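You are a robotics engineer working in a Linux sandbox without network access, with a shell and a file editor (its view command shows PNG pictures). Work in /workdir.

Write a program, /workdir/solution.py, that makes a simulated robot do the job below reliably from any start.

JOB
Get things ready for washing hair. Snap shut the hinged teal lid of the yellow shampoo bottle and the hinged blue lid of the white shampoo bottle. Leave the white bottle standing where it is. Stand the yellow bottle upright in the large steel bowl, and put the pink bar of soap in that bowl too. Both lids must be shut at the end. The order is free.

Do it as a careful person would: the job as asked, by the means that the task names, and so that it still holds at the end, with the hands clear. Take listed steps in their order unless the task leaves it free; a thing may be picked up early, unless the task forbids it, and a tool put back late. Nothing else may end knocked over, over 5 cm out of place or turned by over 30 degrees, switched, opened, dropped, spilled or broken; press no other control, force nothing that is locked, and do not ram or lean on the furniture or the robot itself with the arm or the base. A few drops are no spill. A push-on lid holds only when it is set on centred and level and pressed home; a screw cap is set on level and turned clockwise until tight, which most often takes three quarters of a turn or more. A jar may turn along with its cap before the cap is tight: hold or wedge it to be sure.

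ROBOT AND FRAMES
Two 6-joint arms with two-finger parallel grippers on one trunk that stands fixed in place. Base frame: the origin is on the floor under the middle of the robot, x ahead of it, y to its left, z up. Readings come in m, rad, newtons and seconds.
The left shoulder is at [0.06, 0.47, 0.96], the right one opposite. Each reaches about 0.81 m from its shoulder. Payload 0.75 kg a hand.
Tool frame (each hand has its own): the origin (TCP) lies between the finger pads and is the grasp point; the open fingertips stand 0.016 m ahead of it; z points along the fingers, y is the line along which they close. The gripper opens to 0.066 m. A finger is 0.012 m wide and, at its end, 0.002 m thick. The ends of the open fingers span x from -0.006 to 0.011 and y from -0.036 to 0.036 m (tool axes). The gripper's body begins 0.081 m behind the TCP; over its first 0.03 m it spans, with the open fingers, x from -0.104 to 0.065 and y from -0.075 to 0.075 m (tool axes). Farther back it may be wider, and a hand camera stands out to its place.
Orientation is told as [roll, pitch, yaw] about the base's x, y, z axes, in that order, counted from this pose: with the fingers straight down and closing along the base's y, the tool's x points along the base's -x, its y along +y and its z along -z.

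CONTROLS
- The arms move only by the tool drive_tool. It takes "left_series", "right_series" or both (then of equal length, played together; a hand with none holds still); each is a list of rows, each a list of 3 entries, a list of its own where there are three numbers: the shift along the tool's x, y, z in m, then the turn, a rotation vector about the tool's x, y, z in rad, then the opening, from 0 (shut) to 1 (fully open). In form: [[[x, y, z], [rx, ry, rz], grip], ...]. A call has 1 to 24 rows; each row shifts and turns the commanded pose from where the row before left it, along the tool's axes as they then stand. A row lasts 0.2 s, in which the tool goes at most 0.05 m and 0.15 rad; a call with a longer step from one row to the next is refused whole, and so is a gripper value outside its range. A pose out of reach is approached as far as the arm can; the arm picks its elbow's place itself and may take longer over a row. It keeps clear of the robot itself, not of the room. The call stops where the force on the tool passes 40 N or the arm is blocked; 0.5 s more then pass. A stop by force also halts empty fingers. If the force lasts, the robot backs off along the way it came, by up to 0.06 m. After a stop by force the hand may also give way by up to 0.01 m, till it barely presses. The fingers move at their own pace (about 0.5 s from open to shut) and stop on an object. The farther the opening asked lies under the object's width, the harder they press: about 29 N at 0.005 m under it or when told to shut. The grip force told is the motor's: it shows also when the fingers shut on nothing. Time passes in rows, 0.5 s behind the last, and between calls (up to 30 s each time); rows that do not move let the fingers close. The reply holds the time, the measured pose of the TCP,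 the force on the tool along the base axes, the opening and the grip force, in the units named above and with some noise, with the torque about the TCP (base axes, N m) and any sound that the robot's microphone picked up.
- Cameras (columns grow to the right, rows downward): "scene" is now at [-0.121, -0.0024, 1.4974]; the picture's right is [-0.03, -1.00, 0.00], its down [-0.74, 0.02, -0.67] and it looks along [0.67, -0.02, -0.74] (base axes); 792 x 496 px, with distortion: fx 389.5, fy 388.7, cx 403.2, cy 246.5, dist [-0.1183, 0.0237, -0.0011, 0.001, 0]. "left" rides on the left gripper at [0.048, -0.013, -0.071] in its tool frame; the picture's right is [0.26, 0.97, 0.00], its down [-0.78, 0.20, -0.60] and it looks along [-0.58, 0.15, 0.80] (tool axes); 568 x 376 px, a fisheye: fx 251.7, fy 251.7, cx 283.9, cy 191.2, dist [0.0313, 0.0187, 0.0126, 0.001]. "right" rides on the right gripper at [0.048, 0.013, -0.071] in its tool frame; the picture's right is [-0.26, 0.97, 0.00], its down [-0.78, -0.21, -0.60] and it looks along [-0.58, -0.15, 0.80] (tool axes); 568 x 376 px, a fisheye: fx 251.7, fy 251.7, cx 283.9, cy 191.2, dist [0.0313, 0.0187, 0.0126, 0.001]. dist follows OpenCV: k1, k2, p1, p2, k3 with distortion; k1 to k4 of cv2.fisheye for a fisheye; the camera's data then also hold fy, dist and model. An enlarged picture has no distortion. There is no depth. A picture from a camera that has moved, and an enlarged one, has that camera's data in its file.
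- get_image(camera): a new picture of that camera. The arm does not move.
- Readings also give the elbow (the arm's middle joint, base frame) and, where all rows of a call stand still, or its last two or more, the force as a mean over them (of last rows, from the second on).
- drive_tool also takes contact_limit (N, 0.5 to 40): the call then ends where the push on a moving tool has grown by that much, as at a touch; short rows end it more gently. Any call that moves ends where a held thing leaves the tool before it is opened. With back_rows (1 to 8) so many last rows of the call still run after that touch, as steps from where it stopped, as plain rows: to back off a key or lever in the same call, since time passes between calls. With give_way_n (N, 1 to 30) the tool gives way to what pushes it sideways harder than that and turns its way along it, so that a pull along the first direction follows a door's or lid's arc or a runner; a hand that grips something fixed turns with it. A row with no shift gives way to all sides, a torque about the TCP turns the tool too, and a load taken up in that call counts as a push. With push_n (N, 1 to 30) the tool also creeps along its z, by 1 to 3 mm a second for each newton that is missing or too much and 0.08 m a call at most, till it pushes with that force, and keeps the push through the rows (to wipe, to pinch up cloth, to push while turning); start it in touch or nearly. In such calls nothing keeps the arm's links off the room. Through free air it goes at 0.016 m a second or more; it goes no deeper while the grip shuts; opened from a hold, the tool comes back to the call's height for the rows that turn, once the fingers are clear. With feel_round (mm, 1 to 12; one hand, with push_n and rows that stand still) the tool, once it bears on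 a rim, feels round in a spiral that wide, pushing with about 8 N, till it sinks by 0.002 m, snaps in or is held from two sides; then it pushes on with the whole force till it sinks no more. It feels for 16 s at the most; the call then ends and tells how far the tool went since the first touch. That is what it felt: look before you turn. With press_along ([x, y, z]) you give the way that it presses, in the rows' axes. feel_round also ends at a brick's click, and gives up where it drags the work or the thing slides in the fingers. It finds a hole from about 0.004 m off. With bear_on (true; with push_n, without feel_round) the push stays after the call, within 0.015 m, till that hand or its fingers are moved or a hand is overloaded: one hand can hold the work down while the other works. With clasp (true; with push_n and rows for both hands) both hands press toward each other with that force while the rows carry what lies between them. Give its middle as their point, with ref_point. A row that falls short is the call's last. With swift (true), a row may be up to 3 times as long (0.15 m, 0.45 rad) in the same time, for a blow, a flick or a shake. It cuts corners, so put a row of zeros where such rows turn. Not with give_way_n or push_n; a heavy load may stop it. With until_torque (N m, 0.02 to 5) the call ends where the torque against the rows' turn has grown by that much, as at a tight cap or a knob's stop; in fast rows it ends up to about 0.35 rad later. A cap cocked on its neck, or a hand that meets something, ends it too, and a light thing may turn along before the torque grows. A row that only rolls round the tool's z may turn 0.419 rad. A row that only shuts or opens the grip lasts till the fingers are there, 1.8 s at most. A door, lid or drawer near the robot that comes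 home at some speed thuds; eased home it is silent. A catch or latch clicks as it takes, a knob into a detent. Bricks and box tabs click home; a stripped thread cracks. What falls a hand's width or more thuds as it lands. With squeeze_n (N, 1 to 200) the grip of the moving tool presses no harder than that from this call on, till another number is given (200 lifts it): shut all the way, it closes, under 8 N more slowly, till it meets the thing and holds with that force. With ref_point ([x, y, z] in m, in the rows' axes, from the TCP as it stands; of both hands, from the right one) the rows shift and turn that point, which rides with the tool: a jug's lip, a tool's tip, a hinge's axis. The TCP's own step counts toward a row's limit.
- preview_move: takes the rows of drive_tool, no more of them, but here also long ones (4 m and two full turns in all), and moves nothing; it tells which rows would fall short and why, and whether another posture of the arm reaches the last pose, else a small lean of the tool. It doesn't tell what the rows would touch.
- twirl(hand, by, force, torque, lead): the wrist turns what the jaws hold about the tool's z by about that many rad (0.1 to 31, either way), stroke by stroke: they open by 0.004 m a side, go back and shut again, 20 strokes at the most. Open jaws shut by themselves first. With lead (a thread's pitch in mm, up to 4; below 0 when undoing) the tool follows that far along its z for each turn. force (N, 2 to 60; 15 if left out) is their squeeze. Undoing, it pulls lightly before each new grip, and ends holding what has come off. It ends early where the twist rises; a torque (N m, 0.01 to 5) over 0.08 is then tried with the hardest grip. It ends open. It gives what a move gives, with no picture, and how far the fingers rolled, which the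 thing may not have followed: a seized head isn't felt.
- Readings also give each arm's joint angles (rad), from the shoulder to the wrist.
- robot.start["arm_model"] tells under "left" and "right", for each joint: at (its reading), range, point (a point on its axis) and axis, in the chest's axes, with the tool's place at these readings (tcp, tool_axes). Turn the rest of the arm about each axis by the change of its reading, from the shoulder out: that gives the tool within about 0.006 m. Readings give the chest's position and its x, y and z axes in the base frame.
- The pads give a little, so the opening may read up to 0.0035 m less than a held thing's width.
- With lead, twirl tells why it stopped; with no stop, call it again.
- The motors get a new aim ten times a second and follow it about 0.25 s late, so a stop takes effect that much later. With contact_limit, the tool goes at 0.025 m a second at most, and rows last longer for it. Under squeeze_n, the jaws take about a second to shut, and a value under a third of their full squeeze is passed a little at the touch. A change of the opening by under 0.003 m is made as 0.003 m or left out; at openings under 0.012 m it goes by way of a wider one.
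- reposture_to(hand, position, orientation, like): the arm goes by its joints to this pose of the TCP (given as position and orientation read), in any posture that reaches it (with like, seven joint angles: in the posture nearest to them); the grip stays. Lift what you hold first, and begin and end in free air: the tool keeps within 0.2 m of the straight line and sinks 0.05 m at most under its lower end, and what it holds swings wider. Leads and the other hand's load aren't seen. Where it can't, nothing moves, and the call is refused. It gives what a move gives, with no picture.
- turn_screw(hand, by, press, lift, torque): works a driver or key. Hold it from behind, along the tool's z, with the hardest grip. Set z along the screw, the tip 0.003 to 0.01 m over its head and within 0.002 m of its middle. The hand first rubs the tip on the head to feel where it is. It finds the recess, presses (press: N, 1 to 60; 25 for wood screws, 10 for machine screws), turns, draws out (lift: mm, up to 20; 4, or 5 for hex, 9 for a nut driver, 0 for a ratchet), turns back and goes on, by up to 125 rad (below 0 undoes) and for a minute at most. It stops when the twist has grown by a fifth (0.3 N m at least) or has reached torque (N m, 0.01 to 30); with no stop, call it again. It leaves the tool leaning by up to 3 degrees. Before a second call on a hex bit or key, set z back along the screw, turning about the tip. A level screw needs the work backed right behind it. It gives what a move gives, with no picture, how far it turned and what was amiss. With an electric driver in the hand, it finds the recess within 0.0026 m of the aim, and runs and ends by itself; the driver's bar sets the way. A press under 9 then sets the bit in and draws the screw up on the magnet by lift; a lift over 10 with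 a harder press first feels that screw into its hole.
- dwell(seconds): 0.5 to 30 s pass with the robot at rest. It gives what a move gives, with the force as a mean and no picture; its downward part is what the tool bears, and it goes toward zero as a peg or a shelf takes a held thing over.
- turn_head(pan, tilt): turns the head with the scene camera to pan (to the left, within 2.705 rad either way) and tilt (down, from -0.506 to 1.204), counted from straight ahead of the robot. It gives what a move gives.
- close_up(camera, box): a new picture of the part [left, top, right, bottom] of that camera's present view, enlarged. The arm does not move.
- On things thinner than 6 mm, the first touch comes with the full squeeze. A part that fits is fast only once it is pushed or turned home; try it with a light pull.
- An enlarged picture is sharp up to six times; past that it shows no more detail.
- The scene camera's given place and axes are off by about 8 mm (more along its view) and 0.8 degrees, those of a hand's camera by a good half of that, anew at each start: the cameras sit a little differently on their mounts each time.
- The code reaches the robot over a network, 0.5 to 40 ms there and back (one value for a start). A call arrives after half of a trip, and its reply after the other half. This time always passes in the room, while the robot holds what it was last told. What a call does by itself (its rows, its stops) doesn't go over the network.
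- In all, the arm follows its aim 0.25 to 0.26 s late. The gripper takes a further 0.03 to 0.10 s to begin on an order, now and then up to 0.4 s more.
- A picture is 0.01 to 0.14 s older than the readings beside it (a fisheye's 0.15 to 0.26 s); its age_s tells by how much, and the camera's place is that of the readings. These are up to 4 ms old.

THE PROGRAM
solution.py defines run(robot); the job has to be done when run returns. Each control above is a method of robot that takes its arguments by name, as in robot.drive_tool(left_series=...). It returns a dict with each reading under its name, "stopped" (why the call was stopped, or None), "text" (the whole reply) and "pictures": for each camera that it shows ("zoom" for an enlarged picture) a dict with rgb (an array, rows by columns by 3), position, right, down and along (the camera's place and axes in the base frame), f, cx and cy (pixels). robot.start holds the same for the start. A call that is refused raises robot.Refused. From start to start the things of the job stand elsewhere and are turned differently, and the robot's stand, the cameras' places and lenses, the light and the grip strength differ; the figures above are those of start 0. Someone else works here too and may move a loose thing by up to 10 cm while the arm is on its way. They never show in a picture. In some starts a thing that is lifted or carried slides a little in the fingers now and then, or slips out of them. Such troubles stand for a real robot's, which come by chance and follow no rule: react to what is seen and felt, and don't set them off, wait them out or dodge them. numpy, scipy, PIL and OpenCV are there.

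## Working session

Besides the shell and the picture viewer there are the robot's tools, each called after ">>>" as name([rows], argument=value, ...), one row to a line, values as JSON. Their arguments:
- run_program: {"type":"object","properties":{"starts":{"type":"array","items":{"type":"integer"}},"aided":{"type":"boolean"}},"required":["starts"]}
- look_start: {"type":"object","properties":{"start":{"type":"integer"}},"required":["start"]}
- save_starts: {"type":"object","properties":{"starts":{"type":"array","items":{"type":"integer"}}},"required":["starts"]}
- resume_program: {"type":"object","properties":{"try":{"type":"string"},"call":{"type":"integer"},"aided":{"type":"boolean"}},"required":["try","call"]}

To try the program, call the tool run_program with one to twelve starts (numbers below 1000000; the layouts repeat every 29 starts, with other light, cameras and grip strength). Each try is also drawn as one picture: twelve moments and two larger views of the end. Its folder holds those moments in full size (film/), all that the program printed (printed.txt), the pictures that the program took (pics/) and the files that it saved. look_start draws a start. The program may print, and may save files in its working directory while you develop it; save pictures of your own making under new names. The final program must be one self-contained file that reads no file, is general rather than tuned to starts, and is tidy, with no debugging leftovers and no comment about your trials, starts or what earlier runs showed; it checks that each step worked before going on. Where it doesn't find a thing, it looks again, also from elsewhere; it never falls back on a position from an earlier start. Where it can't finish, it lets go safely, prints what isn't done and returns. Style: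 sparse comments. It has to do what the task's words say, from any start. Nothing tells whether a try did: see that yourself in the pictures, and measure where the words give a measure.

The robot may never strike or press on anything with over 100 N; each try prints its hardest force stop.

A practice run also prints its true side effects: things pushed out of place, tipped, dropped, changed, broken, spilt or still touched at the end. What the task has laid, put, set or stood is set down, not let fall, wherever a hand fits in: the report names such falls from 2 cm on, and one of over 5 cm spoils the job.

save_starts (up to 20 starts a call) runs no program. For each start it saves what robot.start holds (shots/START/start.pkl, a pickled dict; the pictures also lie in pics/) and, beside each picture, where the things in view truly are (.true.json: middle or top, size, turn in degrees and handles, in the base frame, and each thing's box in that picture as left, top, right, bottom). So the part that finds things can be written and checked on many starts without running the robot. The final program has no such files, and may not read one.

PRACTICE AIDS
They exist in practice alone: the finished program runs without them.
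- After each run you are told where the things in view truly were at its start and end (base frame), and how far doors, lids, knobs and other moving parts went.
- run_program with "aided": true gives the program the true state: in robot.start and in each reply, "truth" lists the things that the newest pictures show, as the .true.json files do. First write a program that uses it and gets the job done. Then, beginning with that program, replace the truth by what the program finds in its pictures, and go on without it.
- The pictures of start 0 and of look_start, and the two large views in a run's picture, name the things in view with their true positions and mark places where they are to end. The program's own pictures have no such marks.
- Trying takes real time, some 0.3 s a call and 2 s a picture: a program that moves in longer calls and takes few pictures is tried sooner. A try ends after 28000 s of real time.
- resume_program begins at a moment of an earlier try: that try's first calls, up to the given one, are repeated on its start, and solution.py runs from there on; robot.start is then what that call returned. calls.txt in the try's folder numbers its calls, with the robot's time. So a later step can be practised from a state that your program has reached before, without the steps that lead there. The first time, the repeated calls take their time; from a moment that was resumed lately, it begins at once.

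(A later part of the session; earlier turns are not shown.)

```bash
cd /workdir/dev; cat a_head.py c_view.py d_shapes.py b_arm.py
```

```text
"""Snap both shampoo lids shut, then put the soap and the yellow bottle into the steel bowl."""
from collections import Counter, namedtuple
from contextlib import suppress
from functools import partial
from itertools import product

import cv2
import numpy as np
from scipy.optimize import least_squares
from scipy.spatial import cKDTree
from scipy.spatial.transform import Rotation

X, Y, UP = np.eye(3)
DOWN_POSE = np.diag([-1.0, 1.0, -1.0])
TABLE = 0.85
BOWL_FLOOR = TABLE + 0.004
RIM = TABLE + 0.125
BOTTLE_HEIGHT = 0.195
OPENING = 0.066
WRIST = 0.2
REACH = 0.588
LOADED_REACH = 0.576
HANDOVER_COST = 0.9
LIDDED = ("white bottle", "yellow bottle")
TRIES = 5

Pose = namedtuple("Pose", "p R lid", defaults=[0.0])


class Trouble(Exception):
    """A step that cannot be carried out as things stand."""


class ForceStop(Trouble):
    """A move that the force limit cut short."""


def norm(v):
    return np.linalg.norm(v, axis=-1)


def unit(v):
    return np.asarray(v, float) / norm(v)[..., None]


def rot(v):
    return cv2.Rodrigues(np.asarray(v, float))[0]


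def rotvec(R):
    return Rotation.from_matrix(R).as_rotvec()


def heading(azimuth):
    return np.stack([np.cos(azimuth), np.sin(azimuth), 0 * azimuth], -1)


def bearing(v):
    return np.arctan2(v[1], v[0])


def wrap(angle, period=2 * np.pi):
    return (angle + period / 2) % period - period / 2


def aim(azimuth, tilt, roll=0.0):
    """Tool axes for fingers that lean from straight down by tilt towards azimuth."""
    return rot(azimuth * UP) @ rot(-tilt * Y) @ DOWN_POSE @ rot(roll * UP)


def put(points, frame):
    return np.asarray(points) @ frame.R.T + frame.p


def compose(frame, pose):
    return Pose(put(pose.p, frame), frame.R @ pose.R, pose.lid)


def inverse(pose):
    return Pose(-pose.R.T @ pose.p, pose.R.T)


def shifted(pose, by):
    return pose._replace(p=pose.p + by)


def backed(pose, distance):
    return shifted(pose, -distance * pose.R[:, 2])


def lean(pose):
    return np.arccos(np.clip(pose.R[2, 2], -1, 1))


# Hue range in degrees, least saturation and least brightness, after white balance.
COLOURS = {"yellow": (38, 62, 0.45, 0.10), "teal": (158, 202, 0.20, 0.045),
           "blue": (210, 235, 0.33, 0.10), "pink": (322, 358, 0.17, 0.10)}


class View:
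    """A picture with its camera."""

    def __init__(self, picture, shift=0.0, bowl=None):
        self.bowl = bowl
        self.position = np.array(picture["position"], float) + shift
        self.axes = Rotation.from_matrix([picture[k] for k in ("right", "down", "along")]).as_matrix()
        f = picture["f"]
        self.K = np.array([[f, 0, picture["cx"]], [0, picture.get("fy", f), picture["cy"]], [0, 0, 1]], float)
        self.dist = np.array(picture.get("dist", np.zeros(5)), float)
        self.fisheye = picture.get("model") == "fisheye"
        rgb = cv2.GaussianBlur(picture["rgb"].astype(np.float32) / 255, (0, 0), 0.8)
        self.size = np.array(rgb.shape[1::-1])
        top, low = rgb.max(2), rgb.min(2)
        grey = rgb[(top > 0.25) & (top < 0.97) & (low > 0.72 * top)]
        cast = np.median(grey / grey.mean(1, keepdims=True), 0) if len(grey) > 500 else np.ones(3)
        self.rgb = rgb / cast.astype(np.float32)
        self.hsv = cv2.cvtColor(self.rgb, cv2.COLOR_RGB2HSV)

    def project(self, points):
        x, y, z = np.moveaxis((points - self.position) @ self.axes.T, -1, 0)
        k = self.dist
        if self.fisheye:
            r = np.hypot(x, y) + 1e-9
            t = np.arctan2(r, z)
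            gain = t * np.polyval([k[3], k[2], k[1], k[0], 1], t * t) / r
            u, v = x * gain, y * gain
        else:
            x, y = x / np.maximum(z, 1e-3), y / np.maximum(z, 1e-3)
            r2 = x * x + y * y
            gain = np.polyval([k[4], k[1], k[0], 1], r2) + 2 * k[2] * y + 2 * k[3] * x
            u, v = x * gain + k[3] * r2, y * gain + k[2] * r2
        return np.stack([u, v], -1) * np.diag(self.K)[:2] + self.K[:2, 2]

    def rays(self, pixels):
        model = cv2.fisheye if self.fisheye else cv2
        flat = model.undistortPoints(np.reshape(pixels, (-1, 1, 2)).astype(float), self.K, self.dist)[:, 0]
        rays = np.c_[flat, np.ones(len(flat))] @ self.axes
        return rays / np.linalg.norm(rays, axis=1, keepdims=True)

    def at_height(self, pixels, z):
        rays = self.rays(pixels)
        return self.position + rays * ((z - self.position[2]) / np.minimum(rays[:, 2:], -0.02))

    def scale(self, point):
        """Pixels to a metre at that point."""
        return self.K[0, 0] / np.linalg.norm(point - self.position)

    def sample(self, image, pixels):
        pixels = pixels.astype(np.float32)
        return cv2.remap(image, pixels[..., 0], pixels[..., 1], cv2.INTER_LINEAR, borderMode=cv2.BORDER_REPLICATE)

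    def mask(self, colour):
        low, high, saturation, value = COLOURS[colour]
        h, s, v = cv2.split(self.hsv)
        mask = ((h > low) & (h < high) & (s > saturation) & (v > value)).astype(np.uint8)
        square = np.ones((3, 3), np.uint8)
        return cv2.morphologyEx(cv2.morphologyEx(mask, cv2.MORPH_CLOSE, square), cv2.MORPH_OPEN, square)

    def blobs(self, colour):
        """Middles and areas of the patches of a colour, largest first."""
        _, _, stats, middles = cv2.connectedComponentsWithStats(self.mask(colour))
        return [(middles[i], stats[i, 4]) for i in 1 + np.argsort(-stats[1:, 4])]

    def outline(self, colour, point, radius, count=160):
        """Rays to the edges of the patches of a colour that lie about a point."""
        mask = self.mask(colour)
        soft = cv2.GaussianBlur(mask.astype(np.float32), (0, 0), 1.5)
        slope = np.dstack(np.gradient(soft)[::-1])
        toward = point - self.position
        reach = np.cos(np.arctan(radius / np.linalg.norm(toward)))
        pieces = [c[:, 0] for c in cv2.findContours(mask, cv2.RETR_EXTERNAL, cv2.CHAIN_APPROX_NONE)[0]
                  if cv2.contourArea(c) > (0.008 * self.scale(point)) ** 2]
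        pieces = [c for c in pieces if (self.rays(c) @ unit(toward)).max() > reach]
        if not pieces:
            return np.zeros((0, 3))
        largest = max(map(cv2.contourArea, pieces))
        edge = np.vstack([c for c in pieces if cv2.contourArea(c) > 0.2 * largest])
        edge = edge[np.all((edge > 4) & (edge < self.size - 5), axis=1)]
        if len(edge) < 12:
            return np.zeros((0, 3))
        edge = edge[np.linspace(0, len(edge) - 1, min(count, len(edge))).astype(int)]
        out = -slope[edge[:, 1], edge[:, 0]]
        out /= np.linalg.norm(out, axis=1, keepdims=True) + 1e-9
        steps = np.arange(-3, 4.01, 0.5)
        profile = self.sample(self.rgb, edge[:, None] + steps[:, None] * out[:, None])
        change = np.linalg.norm(np.diff(profile, axis=1), axis=2) ** 3 + 1e-12
        offset = change @ (steps[1:] - 0.25) / change.sum(1)
        edge = edge + offset[:, None] * out
        free = profile[:, -1].max(1) > min(0.16, 0.4 * np.median(profile[:, 0].max(1)))
        if self.bowl:
            free &= np.abs(norm(self.at_height(edge, RIM) - self.bowl.p) - 0.125) > 0.009
        return self.rays(edge)[free]

    def edge_scores(self, wire, shifts, blur, signed):
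        """How well a wire of short segments lies on edges of the picture, for each shift of it."""
        light = cv2.GaussianBlur(np.log(self.rgb.mean(2) + 0.05), (0, 0), blur)
        pixels = self.project(wire[:, 0] + shifts[:, None])
        along = unit(self.project(wire[:, 1] + shifts[:, None]) - pixels)
        slope = self.sample(np.dstack(np.gradient(light)[::-1]) * blur, pixels)
        across = slope[..., 1] * along[..., 0] - slope[..., 0] * along[..., 1]
        strength = (0.4 * across if signed else np.abs(across)) - 0.5 * np.abs(np.sum(slope * along, -1))
        return np.tanh(strength / 0.06).mean(1)

    def align(self, wire, spread, signed=False):
        """The shift that lays a wire on the picture's edges, and its score."""
        middle = wire.mean((0, 1))
        along = unit(middle - self.position)
        across = unit(np.cross(self.axes[1], along))
        depth = 1 if signed else 3
        grid = np.array(list(product(range(-4, 5), repeat=3))) @ [across, np.cross(along, across), depth * along]
        shift, step = np.zeros(3), spread / 4
        while step > 0.0002:
            shifts = shift + step * grid
            scores = self.edge_scores(wire, shifts, max(0.8, 0.5 * step * self.scale(middle)), signed)
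            shift, step = shifts[scores.argmax()], step / 2.5
        return shift, scores.max()


def slab(*rings):
    """Corners of a convex body from its rings: height, half length, half width, squareness."""
    circle = heading(np.linspace(0, 2 * np.pi, 32, endpoint=False))[:, :2]
    return np.vstack([np.c_[np.sign(circle) * np.abs(circle) ** (2 / n) * [a, b], np.full(32, z)]
                      for z, a, b, n in rings])


def block(low, high, spacing=0.015):
    return np.array(list(product(*[np.linspace(a, b, int((b - a) / spacing) + 2) for a, b in zip(low, high)])))


def skin(corners):
    """Points all over a slab, some 8 mm apart."""
    rings = corners.reshape(-1, 32, 3)
    rings = np.concatenate([[rings[0] * [0, 0, 1]], rings, [rings[-1] * [0, 0, 1]]])
    return np.vstack([np.linspace(a, b, int(norm(b - a).max() / 0.008) + 2).reshape(-1, 3)
                      for a, b in zip(rings, rings[1:])])


def ring(radius, z=0.0, count=72):
    angle = np.linspace(0, 2 * np.pi, count, endpoint=False)
    return radius * heading(angle[:, None] + [0, 0.01]) + z * UP


# A bottle's frame lies in the top of its cap; its x points from the hinge to the lid's tab.
HINGE = np.array([-0.021, 0, 0.001])
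CAP = slab((-0.015, 0.0202, 0.0202, 2), (0, 0.0202, 0.0202, 2))
LID = slab((-0.0016, 0.0202, 0.0202, 2), (0.0083, 0.0202, 0.0202, 2))
TAB = block((0.015, -0.0068, 0.0007), (0.0241, 0.0068, 0.0034))
SHOULDER = (-0.0403, 0.0196, 0.031, 2.4)
BODY = slab((-0.194, 0.016, 0.029, 2.8), (-0.1886, 0.0216, 0.0375, 2.8), (-0.0556, 0.0216, 0.0375, 2.8),
            (-0.0477, 0.0201, 0.0361, 2.8), SHOULDER)
NECK = slab(SHOULDER, (-0.016, 0.016, 0.016, 2))
SOAP = slab(*[(0.003 * np.sign(a) + 0.012 * np.sin(a), 0.031 + 0.012 * np.cos(a), 0.015 + 0.012 * np.cos(a), 3.6)
              for a in np.radians([-90, -65, -35, -1, 1, 35, 65, 90])])
# The bowl's frame lies in the middle of its rim.
RIM_WIRE = np.vstack([ring(0.1297), ring(0.1225, -0.0035)])
BOWL = np.vstack([ring(0.1228 * np.cos(a), -0.0117 - 0.1228 * np.sin(a), 120)[:, 0]
                  for a in np.linspace(-0.07, 1.1, 24)] + [ring(0.13, 0, 120)[:, 0]])
# The outline of an open finger as its hand's camera sees it.
FINGER_EDGE = np.array([[0.0134, 0.0495, -0.012], [0.0088, 0.0336, 0.0164],
                        [-0.0008, 0.0331, 0.0152], [-0.0179, 0.0379, -0.03]])
FINGER_WIRE = np.array([(a + (b - a) * (part + np.array([[0], [0.01 * side]]))) * [1, side, 1]
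                        for side in (-1, 1) for a, b in zip(FINGER_EDGE, FINGER_EDGE[1:])
                        for part in np.linspace(0.1, 0.9, 10)])
PAD = np.array([0.003, 0.0, 0.0])
GRIP_WIDTH = {"soap": 0.053, "yellow bottle": 0.04}
COLOURS_OF = {"white bottle": ("blue",), "yellow bottle": ("teal", "yellow"), "soap": ("pink",)}


def parts(colour, pose):
    """The convex parts of that colour, in the base frame."""
    if colour in ("pink", "yellow"):
        return [put(part, pose) for part in ([SOAP] if colour == "pink" else [BODY, NECK])]
    swing = Pose(HINGE, rot(-pose.lid * Y))
    return [put(part, pose) for part in (CAP, put(LID - HINGE, swing), put(TAB - HINGE, swing))]


def surface(name, pose):
    if name == "bowl":
        return put(BOWL, pose)
    if name == "soap":
        return put(skin(SOAP), pose)
    lid = put(np.vstack([skin(LID), TAB]) - HINGE, Pose(HINGE, rot(-pose.lid * Y)))
    return put(np.vstack([skin(BODY), skin(NECK), skin(CAP), lid]), pose)


def hand_points(sign):
    """Fingers, slide, cameras and wrist of a hand, in its tool frame."""
    fingers = [(0.003 + x * (0.005 + 0.021 * s), side * (0.033 + y * (0.002 + 0.024 * min(s, 0.8))), 0.016 - 0.071 * s)
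               for s in np.linspace(0, 1, 8) for x in (-1, 0, 1) for y in (0, 1) for side in (-1, 1)]
    camera = [(x, y - 0.013 * sign, z) for y in (-0.01, 0, 0.01) for x, z in
              ((0.045, -0.078), (0.058, -0.066), (0.068, -0.078), (0.056, -0.091))]
    return np.vstack([fingers, camera, block((-0.028, -0.075, -0.111), (0.03, 0.075, -0.081)),
                      block((-0.112, -0.024, -0.15), (-0.05, 0.024, -0.1)),
                      block((-0.035, -0.04, -0.24), (0.035, 0.04, -0.12), 0.02)])


def rise_needed(points, bowl, margin=0.0):
    """How far points must be raised to keep that margin over the bowl."""
    radius = norm((points - bowl.p)[..., :2]) + margin
    inside = np.maximum(BOWL_FLOOR, RIM - 0.0117 - np.sqrt(np.maximum(0.1228 ** 2 - radius ** 2, 0)))
    ground = np.select([radius < 0.1228, radius < 0.14 + 2 * margin], [inside, RIM], TABLE)
    return np.max(ground + bowl.p[2] - RIM + margin - points[..., 2], axis=-1)


def outside(points, corners):
    """Signed distance of plane points from the convex hull of corners."""
    hull = corners[cv2.convexHull(corners.astype(np.float32), returnPoints=False)[:, 0]]
    side = np.roll(hull, -1, 0) - hull
    normal = side[:, ::-1] * [1, -1] / (norm(side)[:, None] + 1e-12)
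    return (points @ normal.T - np.sum(hull * normal, 1)).max(1)


def fit(view, name, guesses, slack):
    """The pose whose outline matches the view best, and the share of edge points that agree with it.

    slack tells how far a guess may be off: three shifts, three turns and the lid's angle.
    """
    def flat(vectors, frame):
        local = vectors @ frame
        return local[:, :2] / np.maximum(local[:, 2:], 0.005)

    sightings = []
    for colour in COLOURS_OF[name]:
        corners = np.vstack([part for guess in guesses for part in parts(colour, guess)])
        middle = (corners.min(0) + corners.max(0)) / 2
        along, depth = unit(middle - view.position), norm(middle - view.position)
        across = unit(np.cross(view.axes[1], along))
        frame = np.c_[across, np.cross(along, across), along]
        rays = view.outline(colour, middle, 0.6 * norm(corners - middle).max() + slack[0])
        edge = flat(rays[rays @ along > 0.3], frame)
        if len(edge) >= 20 and colour in ("pink", "yellow"):
            edge = edge[depth * outside(edge, edge) > -0.002]
        if len(edge) >= 20:
            sightings.append((colour, frame, depth, edge))
    if not sightings:
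        return None, 0.0

    def gaps(pose):
        return np.concatenate([depth * np.min([outside(edge, flat(part - view.position, frame))
                                               for part in parts(colour, pose)], 0)
                               for colour, frame, depth, edge in sightings])

    def moved(guess, x):
        x = x * slack
        return Pose(guess.p + x[:3], rot(x[3:6]) @ guess.R, abs(guess.lid + x[6]))

    def residuals(x, guess, width):
        gap = gaps(moved(guess, x)) / width
        return np.r_[np.sign(gap) * np.sqrt(np.log1p(gap ** 2) * 40 * len(sightings) / len(gap)), x]

    tries = [(guess, np.zeros(7)) for guess in guesses]
    for width, keep in ((0.008, 4), (0.0025, 2), (0.0008, 1)):
        results = [(least_squares(residuals, x, args=(guess, width), max_nfev=10, ftol=1e-3), guess)
                   for guess, x in tries]
        tries = [(guess, result.x) for result, guess in sorted(results, key=lambda r: r[0].cost)[:keep]]
    pose = moved(*tries[0])
    return pose, np.mean(np.abs(gaps(pose)) < 0.0016)


class Arm:
    """One arm: its kinematics, and moves that lead the joints through their friction."""

    def __init__(self, robot, side):
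        self.robot, self.side = robot, side
        self.sign = 1 if side == "left" else -1
        model, chest = robot.start["arm_model"][side], np.array(robot.start["chest position"])
        self.used = [i for i, (low, high) in enumerate(model["range"]) if high > low]
        self.q0 = np.array(model["at"])[self.used]
        self.low, self.high = np.array(model["range"])[self.used].T
        self.points = np.array(model["point"])[self.used] + chest
        self.axes = unit(np.array(model["axis"])[self.used])
        self.tool0 = Pose(model["tcp"] + chest, Rotation.from_matrix(np.transpose(model["tool_axes"])).as_matrix())
        self.shoulder = self.points[1]
        self.body = hand_points(self.sign)
        self.grip, self.heard = 1.0, ""
        self.holds, self.held, self.taken_at = None, None, None
        self.read(robot.start)
        self.command, self.lead = self.q, np.zeros(6)

    def read(self, reply):
        turned = Rotation.from_euler("xyz", reply[self.side + "_orientation"]).as_matrix()
        self.pose = Pose(np.array(reply[self.side + "_position"]), turned @ DOWN_POSE)
        self.opening = reply[self.side + "_opening"]
        self.force = np.array(reply[self.side + "_force"])
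        self.heard += str(reply.get("heard") or "")
        self.q = self.solve(self.pose, np.array(reply[self.side + "_joint angles"])[self.used])[0]

    def chain(self, q):
        """The tool's pose, and each joint's axis and place."""
        R, t, axes, points = np.eye(3), np.zeros(3), [], []
        for axis, point, turn in zip(self.axes, self.points, q - self.q0):
            axes.append(R @ axis)
            points.append(R @ point + t)
            R = R @ rot(axis * turn)
            t = points[-1] - R @ point
        return compose(Pose(t, R), self.tool0), np.array(axes), np.array(points)

    def tool(self, q):
        return self.chain(q)[0]

    def solve(self, goal, q):
        for _ in range(40):
            tool, axes, points = self.chain(q)
            error = np.r_[goal.p - tool.p, WRIST * rotvec(goal.R @ tool.R.T)]
            if norm(error) < 1e-4:
                break
            J = np.vstack([np.cross(axes, tool.p - points).T, WRIST * axes.T])
            step = np.linalg.solve(J.T @ J + 2e-5 * np.eye(6), J.T @ error)
            q = np.clip(q + step * min(1.0, 0.4 / np.abs(step).max()), self.low, self.high)
        return q, norm(error)

    def stretch(self, pose):
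        return norm(backed(pose, WRIST).p - self.shoulder)

    def azimuth(self, point):
        return bearing(point - self.shoulder)

    def reachable(self, pose, reach=REACH):
        """The pose, drawn in level towards the shoulder if it lies too far out."""
        wrist = backed(pose, WRIST).p - self.shoulder
        excess = norm(wrist[:2]) - np.sqrt(max(0, (reach - 0.001) ** 2 - wrist[2] ** 2))
        return shifted(pose, -max(0, excess) * heading(bearing(wrist)))

    def posture(self, pose):
        """Joint angles for a pose, with the forearm rolled least; None if out of reach."""
        if not 0.2 < self.stretch(pose) < REACH + 0.008:
            return None
        wrist = backed(pose, WRIST).p
        q = np.array([-self.sign * self.azimuth(wrist), 0, 1.2, 0, 0, 0])
        for _ in range(7):
            straight, axes, points = self.chain(q)
            q[:3] += np.clip(np.linalg.solve(np.cross(axes[:3], points[4] - points[:3]).T, wrist - points[4]), -0.5, 0.5)
        a, b, c = Rotation.from_matrix(straight.R.T @ pose.R @ rot(1e-4 * Y)).as_euler("ZYZ")
        signs = np.sign(np.sum(axes[3:] * straight.R.T[[2, 1, 2]], 1))
        both = [np.r_[q[:3], wrap(signs * angles)] for angles in ((a, b, c), (a + np.pi, -b, c + np.pi))]
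        both = [q for q in both if np.all((q > self.low + 0.1) & (q < self.high - 0.1))]
        return min(both, key=lambda q: q[3] ** 2 + 0.7 * q[5] ** 2, default=None)

    def straight(self, way, q, step=0.03, turn=0.11):
        """Joint angles along straight lines through the poses of way."""
        track, last = [], self.tool(q)
        for goal in way:
            swing = rotvec(goal.R @ last.R.T)
            count = int(max(norm(goal.p - last.p) / step, norm(swing) / turn)) + 1
            for part in np.arange(1, count + 1) / count:
                q, miss = self.solve(Pose(last.p + part * (goal.p - last.p), rot(part * swing) @ last.R), q)
                if miss > 0.003:
                    raise Trouble(f"the {self.side} arm cannot reach there")
                track.append(q)
            last = goal
        return track

    def jointwise(self, postures, step):
        """Joint angles along straight lines in joint space."""
        track, last = [], self.q
        for q in postures:
            count = int(np.max(np.abs(q - last) / [step / 0.7, step / 0.7, step / 0.5, 0.14, 0.11, 0.14])) + 1
            track += list(np.linspace(last, q, count + 1)[1:])
            last = q
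        return track

    def friction(self, q):
        """Each joint's sag and the half-width of its dead band."""
        tool, _, points = self.chain(q)
        levers = (np.array([points[2], points[4], tool.p]) - self.shoulder) @ heading(self.azimuth(points[4]))
        lever = levers @ [0.35, 0.4, 0.25]
        return (np.array([0, 40 * lever, 0, 0, 3, 0]) / 1000,
                np.array([3.5, 10.5 + 23 * lever, 8.5, 4.5, 5, 4.5]) / 1000)

    def send(self, commands, leeway=0.12):
        """Drive the commanded pose through these joint angles; the hand must stay within leeway of it."""
        rows, places, (p, R, _) = [], [], self.tool(self.command)
        for goal in map(self.tool, commands):
            swing = rotvec(R.T @ goal.R)
            count = int(max(norm(goal.p - p) / 0.048, norm(swing) / 0.145)) + 1
            places += list(np.linspace(p, goal.p, count + 1)[1:])
            for _ in range(count):
                rows.append([(R.T @ (goal.p - p) / count).tolist(), (swing / count).tolist(), self.grip])
                R = R @ rot(swing / count)
            p = goal.p
        for first in range(0, len(rows), 24):
            reply = self.robot.drive_tool(**{self.side + "_series": rows[first:first + 24]})
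            self.read(reply)
            stopped = reply["stopped"]
            if stopped or norm(self.pose.p - places[first:first + 24][-1]) > leeway:
                sag, band = self.friction(self.q)
                self.command, self.lead = self.q, np.clip(sag / band, -1, 1)
                kind = ForceStop if "force" in str(stopped) else Trouble
                raise kind(f"the {self.side} arm did not get there: {stopped or 'it fell short'}")
        self.command = commands[-1]

    def lead_along(self, track, touching):
        commands, last, lead = [], self.q, self.lead
        for i, q in enumerate(track):
            ahead = track[min(i + 1, len(track) - 1)] - last
            lead = np.where(np.abs(ahead) > 0.002, np.sign(ahead), lead)
            sag, band = self.friction(q)
            if i == 0 and np.any(np.abs(lead - self.lead)[:3] > 0.5) and not touching:
                commands.append(self.q - sag + 0.9 * lead * band)
            commands.append(q - sag + lead * band)
            last = q
        self.lead = lead
        self.send(commands + commands[-1:], 0.06)
        if not touching:
            self.command = self.q - sag + lead * band

    def follow(self, track, touching=False):
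        """Drive along a track. Friction alone can trip the force stop; so go on slowly while that gets ahead."""
        stops = []
        while True:
            try:
                return self.lead_along(track, touching)
            except ForceStop:
                if self.q[2] > 1.3 or any(norm(self.pose.p - stop) < 0.008 for stop in stops):
                    raise
                stops.append(self.pose.p)
                passed = np.argmin(norm(np.array(track) - self.q))
                track = self.jointwise(track[min(passed + 1, len(track) - 1):], 0.008)

    def move(self, *way, step=0.03, within=None, touching=False):
        """Straight moves through the poses; with within, the last is corrected until it is that near."""
        self.follow(self.straight(way, self.q, step), touching)
        for _ in range(2):
            if within and norm(self.pose.p - way[-1].p) > within:
                self.follow(self.straight(way[-1:], self.q, step))

    def nudge(self, by):
        """Shift the commanded pose, whatever the hand bears on."""
        self.send([self.solve(shifted(self.tool(self.command), by), self.command)[0]])

    def settle(self, depth):
        """Sink in small steps until the hand bears on something; tells whether it does."""
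        floor, stalls = self.pose.p[2] - depth, 0
        while stalls < 2 and self.pose.p[2] > floor:
            before = self.pose.p[2]
            with suppress(ForceStop):
                self.nudge(-0.0035 * UP)
            stalls = stalls + 1 if before - self.pose.p[2] < 0.0012 else 0
        return stalls == 2

    def set_grip(self, grip):
        self.grip = grip
        self.send([self.command] * 3)
```

```bash
cd /workdir/dev; cat e_eyes.py g_run.py dbg.py; cat build.sh show.sh ed.py
```

```text
def lid_guesses(pose, slack):
    return [pose._replace(lid=lid) for lid in (0.1, 0.9, 1.8)] if slack[6] > 0.1 else [pose]


class Eyes:
    """Finds the things, and keeps their last known poses."""

    def __init__(self, robot, arms):
        self.robot = robot
        self.arms = {arm.side: arm for arm in arms}
        self.things = {}
        self.scene_shift, self.trust = np.zeros(3), 1.0
        self.touched = {}
        self.mounts = {side: (np.zeros(3), 0.5) for side in self.arms}
        for side, picture in robot.start["pictures"].items():
            if side in self.arms:
                self.check_mount(self.arms[side], picture)

    def check_mount(self, arm, picture):
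        """Learn from the open fingertips where the hand's camera really sits."""
        if arm.opening > OPENING - 0.001:
            shift, score = View(picture).align(put(FINGER_WIRE, arm.pose), 0.014, signed=True)
            if score > self.mounts[arm.side][1]:
                self.mounts[arm.side] = (-arm.pose.R.T @ shift, score)

    def view(self, camera, box=None):
        reply = self.robot.get_image(camera=camera) if box is None else self.robot.close_up(camera=camera, box=box)
        picture = reply["pictures"][camera if box is None else "zoom"]
        if camera == "scene":
            return View(picture, self.scene_shift, self.things.get("bowl"))
        arm = self.arms[camera]
        if box is None and self.mounts[camera][1] < 0.8:
            self.check_mount(arm, picture)
        return View(picture, arm.pose.R @ self.mounts[camera][0])

    def zoom(self, camera, view, points, margin):
        pixels, margin = view.project(points), margin * view.scale(points.mean(0))
        box = np.r_[np.maximum(pixels.min(0) - margin, 0), np.minimum(pixels.max(0) + margin, view.size - 1)]
        if np.any(box[2:] - box[:2] < 12):
            return view
        return self.view(camera, box.astype(int).tolist())

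    def in_bowl(self, name):
        known = name in self.things and "bowl" in self.things
        return known and norm((self.things[name].p - self.things["bowl"].p)[:2]) < 0.075

    def rim_places(self, view):
        """Places where the bowl's rim may be, the likeliest first."""
        if "bowl" in self.things:
            yield self.things["bowl"].p
        sheets = [np.array(list(product(np.arange(0.2, 0.85, 0.006), np.arange(-0.5, 0.5, 0.006), [RIM + dz])))
                  for dz in (-0.012, 0, 0.012)]
        places = np.vstack(sheets)
        scores = np.concatenate([view.edge_scores(ring(0.126), sheet, 1.5, False) for sheet in sheets])
        for _ in range(3):
            best = places[scores.argmax()]
            yield best
            scores[norm(places - best) < 0.04] = -1

    def find_bowl(self, camera, view):
        """Locate the rim; as its height is known, that also corrects the scene camera."""
        for middle in self.rim_places(view):
            shift, score = view.align(RIM_WIRE + middle, 0.012)
            if score < 0.4:
                continue
            close = self.zoom(camera, view, RIM_WIRE[:, 0] + middle + shift, 0.015)
            finer, score = close.align(RIM_WIRE + middle + shift, 0.008)
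            middle = middle + shift + finer
            correction = (RIM - middle[2]) * UP
            if score > 0.42 and norm(correction) < 0.04:
                if camera == "scene":
                    self.scene_shift = self.scene_shift + correction
                    view.position += correction
                return Pose(middle + correction, np.eye(3))
        return None

    def find(self, name, camera, view):
        """Search a view for a thing that stands or lies on the table or in the bowl."""
        soap, known = name == "soap", self.things.get(name)
        height = TABLE + (0.017 if soap else BOTTLE_HEIGHT + 0.001)
        tip = {"soap": 0.1, "white bottle": 0.015, "yellow bottle": 0.08}[name]
        slack = np.array([0.03, 0.03, 0.004, tip, tip, 1, 0.01 if soap else 0.5])
        if camera != "scene":
            slack[2:5] = 0.02, 0.1, 0.1
        glimpsed = False
        for pixel, area in view.blobs(COLOURS_OF[name][0])[:4]:
            p = view.at_height(pixel, height + 0.005)[0] - 0.005 * UP
            near = known and norm(known.p - p) < 0.06
            partly_hidden = soap and near and self.in_bowl(name)
            glimpsed = glimpsed or partly_hidden
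            if area < (0.016 * view.scale(p)) ** 2 or not (0.15 < p[0] < 0.85 and abs(p[1]) < 0.7):
                continue
            guesses = [Pose(p, rot(yaw * UP), lid) for yaw in np.arange(4 if soap else 8) * np.pi / 4
                       for lid in ([0] if soap else [0.1, 1.8])]
            outline = np.vstack([part for colour in COLOURS_OF[name] for part in parts(colour, guesses[0])])
            close = self.zoom(camera, view, outline, 0.045)
            if near:
                pose, quality = fit(close, name, lid_guesses(known, slack), slack)
                if quality > 0.85:
                    return pose
                guesses.append(known)
            pose, quality = fit(close, name, guesses, slack)
            if quality > (0.85 if partly_hidden else 0.55):
                return pose
        return known if glimpsed else None

    def survey(self, names, camera="scene"):
        """Look for things with a camera; returns those that were not found."""
        view, found = self.view(camera), []
        for name in names:
            pose = self.find_bowl(camera, view) if name == "bowl" else self.find(name, camera, view)
            if pose and name == "bowl" and self.in_bowl("soap"):
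                self.things["soap"] = shifted(self.things["soap"], pose.p - self.things["bowl"].p)
            if pose:
                self.things[name] = pose
                found.append(name)
        if camera == "scene":
            self.reconcile(found)
        return [name for name in names if name not in found]

    def reconcile(self, found):
        """Correct the scene camera by the places where a hand has just touched things."""
        for name in self.touched.keys() & found:
            error = (self.touched[name].p - self.things[name].p) * [1, 1, 0]
            if norm(error) < 0.05 * self.trust:
                self.scene_shift = self.scene_shift + self.trust * error
                self.things.update({other: shifted(self.things[other], self.trust * error) for other in found})
                self.trust = 0.5
        self.touched.clear()

    def measure(self, arm, name, expected, slack=None):
        """The pose of a thing near a hand, by that hand's camera."""
        slack = slack or (0.015, 0.015, 0.015, 0.08, 0.08, 0.15, 0.4 if name in LIDDED else 0.01)
        pose, quality = fit(self.view(arm.side), name, lid_guesses(expected, slack), np.array(slack))
        if quality < 0.45:
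            raise Trouble(f"the {arm.side} hand does not see the {name}")
        return pose

    def measure_load(self, arm):
        """Measure a load over the bowl with the scene camera, so that both share its errors."""
        view, expected = self.view("scene"), compose(arm.pose, arm.held)
        close = self.zoom("scene", view, surface(arm.holds, expected), 0.04)
        pose, quality = fit(close, arm.holds, [expected], np.array([0.02, 0.02, 0.005, 0.08, 0.08, 0.1, 0.01]))
        if quality > 0.45:
            arm.held = compose(inverse(arm.pose), pose)

    def check_bowl(self):
        expected = self.things["bowl"]
        if self.survey(["bowl"]) or norm(self.things["bowl"].p - expected.p) > 0.02:
            raise Trouble("the bowl is not where it was")

    def look(self, arm, name, tolerance):
        """Renew the pose of a thing that a hand is approaching, until two looks agree."""
        first = self.things[name]
        for _ in range(3):
            last = self.things[name]
            pose = self.things[name] = self.measure(arm, name, last)
            if norm((pose.p - first.p)[:2]) > tolerance:
                break
            if norm((pose.p - last.p)[:2]) < 0.005:
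                return pose
        raise Trouble(f"the {name} is not where it was")


def run(robot):
    job = Job(robot)
    robot.turn_head(pan=0, tilt=0.8)
    for _ in range(6 * TRIES):
        try:
            if not job.work():
                break
        except (Trouble, robot.Refused) as trouble:
            print("Trouble:", trouble)
    left = [what for what, _, _ in job.steps_left()]
    print("Not done: " + "; ".join(left) if left else "Done.")
import sys, pickle, time, traceback
np.set_printoptions(precision=3, suppress=True, linewidth=220)
TRUTH = {}
NAMES = {'soap': 'bar of soap', 'yellow bottle': 'junior shampoo bottle', 'white bottle': 'shampoo bottle', 'bowl': 'steel mixing bowl'}
LOG = open('log.txt', 'w', buffering=1) if __name__ != '__main__' else sys.stdout
def log(*a): print(*a, file=LOG)
def note(rep):
    t = rep.get('truth')
    if isinstance(t, dict): t = t.get('things', t)
    if t is not None:
        TRUTH.clear(); TRUTH.update({x['name']: x for x in t})
    return rep
def tstate():
    out = []
    for k, n in NAMES.items():
        t = TRUTH.get(n); l = TRUTH.get(n + ' flip lid')
        if t: out.append((k, f"{k[0]}{t['centre']} y{t['yaw']:.0f} t{t['tilt']}"))
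        if l: out.append((k + 'l', f"{k[0]}lid {l['now']}"))
    new = [v for k, v in out if SHOWN.get(k) != v]; SHOWN.update(out)
    return ' '.join(new)
SHOWN = {}
class Spy:
    def __init__(self, robot): self.r = robot; self.start = note(robot.start); self.Refused = robot.Refused; self.last = robot.start; self.n = 0
    def __getattr__(self, k):
        f = getattr(self.r, k)
        def g(*a, **kw):
            rep = note(f(*a, **kw)); self.n += 1
            if 'left_force' in rep: self.last = rep
            if rep.get('stopped') or rep.get('heard'): log(f'  !! call {self.n}', rep.get('stopped'), rep.get('heard'), self.last['left_force'], self.last['right_force'])
            if k == 'drive_tool' and ('short' in rep['text'] or 'reach' in rep['text']): log('  ?? call', self.n, rep['text'][:300].replace(chr(10), ' '))
            return rep
        return g
_follow = Arm.follow
def follow(self, track, *a, **k):
    _follow(self, track, *a, **k); g = self.tool(track[-1]); r = self.robot.last
    log(f"  #{self.robot.n} {self.side[0]} t={r['t']} to", g.p, 'err', np.round((self.pose.p - g.p) * 1e3, 1), f"{np.degrees(norm(rotvec(self.pose.R @ g.R.T))):.1f}d F", np.round(r[self.side + '_force']), 'q', np.round(self.q[2:], 2), 'dq %.2f' % np.abs(self.q - track[-1]).max(), 'op', self.opening, tstate())
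    tau(self)
def tau(self):
    r = self.robot.last; tool, axes, points = self.chain(self.q)
    J = np.vstack([np.cross(axes, tool.p - points).T, axes.T]); t = J.T @ np.r_[r[self.side + '_force'], r[self.side + '_torque']]
    print(self.robot.n, self.sign, int(bool(self.holds)), *self.q.round(4), *self.lead.round(2), *t.round(3), *r[self.side + '_force'], file=TAU)
TAU = open('tau.txt', 'w', buffering=1)
Arm.follow = follow
_set_grip = Arm.set_grip
def set_grip(self, g):
    _set_grip(self, g); log(f'  #{self.robot.n} grip', g, self.opening, self.robot.last[self.side + '_grip_force'], tstate())
Arm.set_grip = set_grip
_nudge = Arm.nudge
def nudge(self, by):
    _nudge(self, by); log(f'  #{self.robot.n} nudge', self.pose.p * 1e3, np.round(self.robot.last[self.side + '_force']), tstate())
Arm.nudge = nudge
def true_pose(name):
    t = TRUTH.get(NAMES[name]); l = TRUTH.get(NAMES[name] + ' flip lid')
    if l:
        ax = unit(l['axis']); u = unit(np.cross(UP, ax)); return np.array(l['pivot']) + .021 * u - .001 * UP, bearing(u), l['now']
    if t and name == 'soap': return np.array(t['centre']), np.radians(t['yaw']), 0
    if t and name != 'bowl': return np.array(t['centre']) + .098 * UP, np.radians(t['yaw'] - 90), None
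_fit = fit; COUNT = [0]
def fit(view, name, guesses, slack):
    t0 = time.time(); pose, q = _fit(view, name, guesses, slack); COUNT[0] += 1; tp = true_pose(name)
    if pose is None: log(f'  fit{COUNT[0]} {name}: nothing')
    else: log(f'  fit{COUNT[0]} {name} q={q:.2f} p', pose.p, f'yaw {np.degrees(bearing(pose.R[:, 0])):.0f} up', np.round(np.degrees(pose.R[:2, 2]), 1), f'lid {np.degrees(pose.lid):.0f} moved', np.round((pose.p - guesses[0].p) * 1e3, 1), *(('| err', np.round((pose.p - tp[0]) * 1e3, 1), f'{np.degrees(wrap(bearing(pose.R[:, 0]) - tp[1], np.pi)):.1f}d lid', tp[2]) if tp else ()), f'{time.time() - t0:.1f}s')
    ims = []
    for view in [view]:
        im = (np.clip(view.rgb, 0, 1) ** .7 * 255).astype(np.uint8)[:, :, ::-1].copy(); P = pose or guesses[0]
        for c in COLOURS_OF[name]:
            for part in parts(c, P): cv2.polylines(im, [cv2.convexHull((np.clip(view.project(part), -3e3, 3e3) * 16).astype(np.int32))], True, (0, 0, 255), 1, cv2.LINE_AA, 4)
            pts = np.vstack(parts(c, P)); r = view.outline(c, pts.mean(0), .6 * norm(pts - pts.mean(0)).max() + slack[0])
            for u in view.project(view.position + r): cv2.circle(im, tuple(np.round(u).astype(int)), 1, (0, 255, 0), -1)
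        ims.append(cv2.resize(im, (568, 376)))
    cv2.imwrite(f'fit{COUNT[0]:02d}.jpg', np.vstack(ims))
    return pose, q
def traced(cls, *names):
    for n in names:
        def wrap_(f, n=n):
            def g(self, *a, **k):
                t0 = time.time(); log(f'> {n}', *[x for x in a if isinstance(x, (str, int, float))])
                try: r = f(self, *a, **k)
                except Trouble as e: log(f'< {n} TROUBLE {e}'); raise
                if n.startswith(('plan', 'find_bowl')): log(f'< {n} {time.time() - t0:.1f}s', ' '.join(str(r).replace('array', '').replace('np.float64', '').split())[:260])
                return r
            return g
        setattr(cls, n, wrap_(getattr(cls, n)))
traced(Job, *[n for n, f in vars(Job).items() if callable(f) and not isinstance(f, staticmethod) and n not in ('__init__', 'room', 'nearer_arm', 'park', 'close_in', 'in_bowl', 'undone', 'other', 'plan_lay', 'plan_takeover', 'check_hold', 'plan_stand', 'stand_way', 'lay_way', 'lifted', 'withdraw', 'steps_left', 'work', 'search')])
_align = View.align; SCORE = [0]
def align(self, *a, **k):
    r = _align(self, *a, **k); SCORE[0] = r[1]; return r
View.align = align
_survey = Eyes.survey
def survey(self, names, *a):
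    r = _survey(self, names, *a); b = TRUTH.get(NAMES['bowl'])
    log('  survey: missing', r, 'score %.2f' % SCORE[0], 'shift', self.scene_shift, *(('bowl err', np.round((self.things['bowl'].p - b['centre'])[:2] * 1e3)) if b and 'bowl' in self.things else ()), tstate()); return r
Eyes.survey = survey
_run = run
def run(robot):
    try: _run(Spy(robot))
    except Exception as e: log(traceback.format_exc()); print('CRASH', repr(e))
#!/bin/sh
cd /workdir/dev
cat a_head.py c_view.py d_shapes.py b_arm.py e_eyes.py f_job.py g_run.py > ../solution.py
[ "$1" = dbg ] && cat dbg.py >> ../solution.py
python -c "import ast;ast.parse(open('/workdir/solution.py').read())"
#!/bin/sh
# show.sh run pattern count
awk "/$2/{f=1} f" /workdir/runs/$1/log.txt | sed 's/err \[[^]]*\] [0-9.]*d F/F/; s/dq.*op/op/; s/  */ /g; s/\[ /[/g' | cut -c1-${4:-170} | head -$3
import contextlib
class F:
    def __init__(s, name): s.name = '/workdir/dev/' + name + '.py'; s.t = open(s.name).read()
    def sub(s, a, b):
        assert s.t.count(a) == 1, (s.t.count(a), a); s.t = s.t.replace(a, b); return s
    def between(s, a, b, new):
        i = s.t.index(a); j = s.t.index(b, i) if b else len(s.t); s.t = s.t[:i] + new + s.t[j:]; return s
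    def __enter__(s): return s
    def __exit__(s, e, *a):
        if e is None: open(s.name, 'w').write(s.t)
```

```bash
cd /workdir/dev; sed -n 1,260p f_job.py
```

```text
def level(pose):
    """The same place and heading, upright."""
    return pose._replace(R=rot(bearing(pose.R[:, 0]) * UP))


def hand_at(point, R, local=PAD):
    """The tool pose that brings a point of the hand to a point in the room."""
    return Pose(point - R @ local, R)


def approach(goal, steep=0.0):
    """Poses that lead to a goal along the fingers or, with steep, more from above."""
    back = unit(steep * UP - (1 - steep) * goal.R[:, 2])
    return [shifted(goal, distance * back) for distance in (0.075, 0.03, 0)]


def cheapest(options, what):
    cost, choice = min(options, key=lambda option: option[0], default=(np.inf, None))
    if cost == np.inf:
        raise Trouble(f"there is no safe way to {what}")
    return choice


class Room:
    """The known things as obstacles, for checking and choosing motions."""

    def __init__(self, things, without=()):
        clouds = [surface(name, pose) for name, pose in things.items() if name not in without]
        self.tree = cKDTree(np.vstack(clouds + [np.zeros(3)]))

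    def clearance(self, arm, track, loaded=False):
        gap = 0.06
        points = np.vstack([arm.body, surface(arm.holds, arm.held)[::5]]) if loaded else arm.body
        for q in track:
            tool, _, joints = arm.chain(q)
            gap = min(gap, self.tree.query(put(points, tool), distance_upper_bound=0.06)[0].min(),
                      self.tree.query(np.linspace(joints[2], joints[4], 10), distance_upper_bound=0.1)[0].min() - 0.045,
                      put(arm.body[arm.body[:, 2] < -0.03], tool)[:, 2].min() - TABLE,
                      (joints[4] - arm.shoulder) @ heading(-arm.sign * q[0]) - 0.08)
        return gap

    def cost(self, arm, way, margin):
        """How awkward it is to drive through way; infinite if out of reach or too near anything."""
        q = arm.posture(way[0]) if max(map(arm.stretch, way)) < REACH else None
        if q is None:
            return np.inf
        try:
            track = np.array([q] + arm.straight(way[1:], q, 0.03, 0.2))
        except Trouble:
            return np.inf
        gap, bend = self.clearance(arm, track), np.abs(track[:, 4]).min()
        if gap < margin:
            return np.inf
        return (40 * max(0, margin + 0.018 - gap) + 2 * max(0, 0.35 - bend) + 25 * max(0, 0.2 - bend)
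                + 0.3 * np.ptp(track[:, 3]) + 2 * max(0, 0.85 - track[:, 2].min())
                + max(0, np.abs(track[:, 3:]).max() - 2.0))

    def travel(self, arm, goal):
        """Go to a distant pose by the joints, raising the arm as far as the things require."""
        q = arm.posture(goal)
        if q is None:
            raise Trouble(f"the {arm.side} arm cannot reach there")
        wanted = min(0.045, self.clearance(arm, [arm.q, q], arm.holds) - 0.004)
        routes = []
        for lift in (0, 0.12, 0.25, 0.4, 0.6):
            raised = [end - np.clip(end[1] + 0.5, 0, lift) * np.eye(6)[1] for end in (arm.q, q)]
            track = arm.jointwise(raised + [q] if lift else [q], 0.028 if arm.holds else 0.04)
            routes.append((self.clearance(arm, track, arm.holds), track))
            if routes[-1][0] >= wanted:
                break
        gap, track = max(routes, key=lambda route: route[0])
        if gap < min(wanted, 0.01):
            raise Trouble(f"the {arm.side} arm has no clear way")
        arm.follow(track)
        if norm(arm.pose.p - goal.p) > 0.01 or norm(rotvec(arm.pose.R @ goal.R.T)) > 0.06:
            arm.move(goal)


class Job:
    def __init__(self, robot):
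        self.robot = robot
        self.left, self.right = self.arms = Arm(robot, "left"), Arm(robot, "right")
        self.eyes = Eyes(robot, self.arms)
        self.things = self.eyes.things
        self.snapped, self.missing, self.failures = set(), [], Counter()

    def room(self, *without):
        return Room(self.things, without)

    def other(self, arm):
        return self.right if arm is self.left else self.left

    def nearer_arm(self, name):
        return min(self.arms, key=lambda arm: norm(self.things[name].p - arm.shoulder))

    def park(self, arm):
        goal = Pose(np.array([0.25, 0.52 * arm.sign, 1.2]), aim(0, 0))
        if norm(arm.pose.p - goal.p) > 0.02:
            self.room().travel(arm, goal)

    def close_in(self, arm, name, way_for):
        """Approach a thing pose by pose, measuring it anew before each move."""
        way = way_for(self.things[name])
        self.room().travel(arm, way[0])
        for i in range(1, len(way)):
            arm.move(way_for(self.eyes.look(arm, name, 0.04 if i == 1 else 0.015))[i], step=0.015, within=0.003)

    # The lids

    @staticmethod
    def sweep_way(bottle, azimuth, tilt, higher=0.0):
        """Poses in which the open hand's rear finger swings the lid over.

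        The bottle tips easily, so the finger slides up the lid until that stands upright and only then sinks.
        """
        bottle = level(bottle)
        off = wrap(azimuth - bearing(bottle.R[:, 0]))
        side = -1 if off > 0 else 1
        R = aim(azimuth, tilt, side * 0.35 * abs(np.sin(off)))
        corner = np.array([np.interp(R[:, 0] @ bottle.R[:, 0], [-0.15, 0.1], [0, 0.009]), -side * OPENING / 2, 0.016])
        past = np.interp(abs(off), [0.8, 2.2], [0, 0.016]) * heading(azimuth)
        near_edge = side * np.interp(abs(off), [1.4, 1.85], [0, 0.016])
        return [hand_at(put(HINGE + [ahead, near_edge, height + higher], bottle) + past, R, corner)
                for ahead, height in ((-0.032, 0.007), (-0.008, 0.03), (0, 0.033), (0.008, 0.032), (0.017, 0.027),
                                      (0.026, 0.021))]

    def plan_sweep(self, arm, name):
        bottle = self.things[name]
        lid_open, lid_shut = self.room(), Room({**self.things, name: bottle._replace(lid=0)})
        options = []
        for swing, tilt in product(np.radians(np.arange(-100, 101, 10)), np.radians([55, 66])):
            azimuth = arm.azimuth(bottle.p) + swing
            off = abs(wrap(azimuth - bearing(bottle.R[:, 0])))
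            if off < 2.3:
                way = self.sweep_way(bottle, azimuth, tilt)
                cost = lid_open.cost(arm, approach(way[0]), 0.004) + lid_shut.cost(arm, way, 0.003)
                options.append((cost + 0.25 * swing ** 2 + 0.5 * off ** 2, (azimuth, tilt)))
        return cheapest(options, f"swing the {name}'s lid")

    def sweep(self, arm, name, attempt):
        plan = self.plan_sweep(arm, name) + ((0, 0.004, -0.004)[attempt % 3],)
        self.close_in(arm, name, lambda bottle: approach(self.sweep_way(bottle, *plan)[0]))
        way = self.sweep_way(self.things[name], *plan)
        arm.move(*way[1:4], step=0.007 * (1 + attempt), touching=True)
        if self.eyes.measure(arm, name, self.things[name]).lid > 1.4:
            arm.move(*way[2::-1], step=0.006)
            raise Trouble(f"the {name}'s lid does not follow the finger")
        arm.move(*way[4:], step=0.007)
        arm.move(shifted(backed(arm.pose, 0.025), 0.03 * UP))
        self.things[name] = self.things[name]._replace(lid=0.3)

    @staticmethod
    def press_way(bottle, R, lever):
        ready, touch = [hand_at(put(HINGE + [ahead, 0, height], level(bottle)), R, np.array([0.009, 0, 0.016]))
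                        for ahead, height in ((0.026, 0.032), (lever, 0.016))]
        return [shifted(ready, 0.03 * UP - 0.04 * heading(bearing(R[:, 2]))), ready, touch]

    def plan_press(self, arm, name):
        bottle, others = self.things[name], self.room(name)
        options = []
        for swing, tilt in product(np.radians([0, -20, 20]), np.radians([25, 33, 41, 49, 57])):
            R = aim(arm.azimuth(bottle.p) + swing, tilt)
            options.append((others.cost(arm, self.press_way(bottle, R, 0.035), 0.015) + abs(swing) + tilt, R))
        return cheapest(options, f"press the {name}'s lid")

    def press(self, arm, name, attempt):
        R, lever = self.plan_press(arm, name), (0.036, 0.038, 0.033)[attempt % 3]
        self.room().travel(arm, self.press_way(self.things[name], R, lever)[0])
        if self.eyes.look(arm, name, 0.04).lid > 0.65:
            raise Trouble(f"the {name}'s lid has not swung over")
        arm.grip = 0.0
        arm.move(self.press_way(self.things[name], R, lever)[1], step=0.01, within=0.002)
        above, _, touch = self.press_way(self.eyes.look(arm, name, 0.015), R, lever)
        arm.move(touch, step=0.005, touching=True)
        step = 0.004 * min(1 + attempt, 3)
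        with suppress(ForceStop):
            for _ in range(int(0.065 / step)):
                if "click" in arm.heard or arm.pose.p[2] < touch.p[2] - 0.018:
                    break
                arm.nudge(-step * UP + (0.4 * (touch.p - arm.pose.p) + 0.0001 * arm.force) * [1, 1, 0])
        if "click" in arm.heard:
            self.snapped.add(name)
            self.eyes.touched[name] = self.things[name] = self.things[name]._replace(lid=0.0)
        arm.move(above, step=0.012, touching=True)
        arm.set_grip(1.0)

    def shut(self, name, attempt):
        arm = self.nearer_arm(name)
        arm.heard = ""
        if self.things[name].lid > 0.6:
            self.sweep(arm, name, attempt)
        self.press(arm, name, attempt)
        if name not in self.snapped:
            raise Trouble(f"the {name}'s lid did not click")

    # Holding things

    def grasp(self, arm, name):
        arm.set_grip(0.0)
        if abs(arm.opening - GRIP_WIDTH[name]) > 0.006:
            arm.set_grip(1.0)
            raise Trouble(f"the {arm.side} hand missed the {name}")
        arm.holds, arm.held = name, compose(inverse(arm.pose), self.things.pop(name))
        arm.taken_at = arm.pose

    def check_hold(self, arm):
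        """Make sure that the thing is still in the hand, and measure how it sits there."""
        if arm.opening < 0.025:
            raise Trouble(f"the {arm.holds} has slipped out of the {arm.side} hand")
        seen = self.eyes.measure(arm, arm.holds, compose(arm.pose, arm.held), (0.008,) * 3 + (0.12,) * 3 + (0.01,))
        arm.held = compose(inverse(arm.pose), seen)

    def release(self, arm):
        arm.set_grip(1.0)
        self.things[arm.holds] = compose(arm.pose, arm.held)
        arm.holds = None

    def set_down(self, arm, depth):
        arm.settle(depth)
        self.release(arm)
        arm.move(arm.reachable(backed(arm.pose, 0.06)), step=0.01)

    # The soap

    @staticmethod
    def soap_grasp(tilt, back):
        """The tool's pose in the soap's frame."""
        return hand_at(np.array([-back, 0, 0.006 * np.cos(tilt)]), aim(0, tilt))

    def plan_lay(self, arm, held):
        """The cost and the pose of bringing the held soap as low into the bowl as the hand allows."""
        bowl, options = self.things["bowl"], [(np.inf, None)]
        azimuth = arm.azimuth(bowl.p)
        offsets = np.arange(-0.02, 0.041, 0.004)[:, None] * heading(azimuth)
        for tilt in np.radians(np.arange(10, 56, 3)):
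            hand = Pose(bowl.p, aim(azimuth, tilt))
            soap = compose(hand, held)
            touch = rise_needed(put(SOAP, soap) + offsets[:, None], bowl)
            clear = rise_needed(put(arm.body[arm.body[:, 2] < -0.03], hand) + offsets[:, None], bowl, 0.008)
            for offset, low, free in zip(offsets, touch, clear):
                goal = shifted(hand, offset + max(low - 0.003, free) * UP)
                if arm.stretch(goal) < REACH - 0.001 and free - low < 0.035:
                    drop = soap.p[2] + max(low, free) - (bowl.p[2] - RIM + BOWL_FLOOR + 0.015)
                    options.append((50 * drop + 25 * max(0, free - low + 0.016) + 0.3 * abs(soap.R[2, 0]), goal))
        return min(options, key=lambda option: option[0])

    def plan_takeover(self, arm):
        """The cost of laying the soap down, and the grasp at one end that suits it best."""
        grasps = [self.soap_grasp(tilt, 0.019) for tilt in np.radians([20, 30, 40, 50, 60, 70])]
        return min(((self.plan_lay(arm, inverse(grasp))[0], grasp) for grasp in grasps), key=lambda option: option[0])

    def plan_soap(self, arm):
        """A grasp that suits laying the soap down or handing it over, and how steeply to approach it."""
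        soap, room, options = level(self.things["soap"]), self.room("soap"), []
        handed = self.plan_takeover(self.other(arm))[0] + HANDOVER_COST
        for tilt, back in product(np.radians(np.arange(-15, 46, 7.5)), (0, 0.019, -0.019)):
            grasp = self.soap_grasp(tilt, back)
            lay_cost = min(self.plan_lay(arm, inverse(grasp))[0], handed if back else np.inf)
            for turn, steep in product((0, np.pi), (0, 1)):
                choice = compose(Pose(0, rot(turn * UP)), grasp)
```

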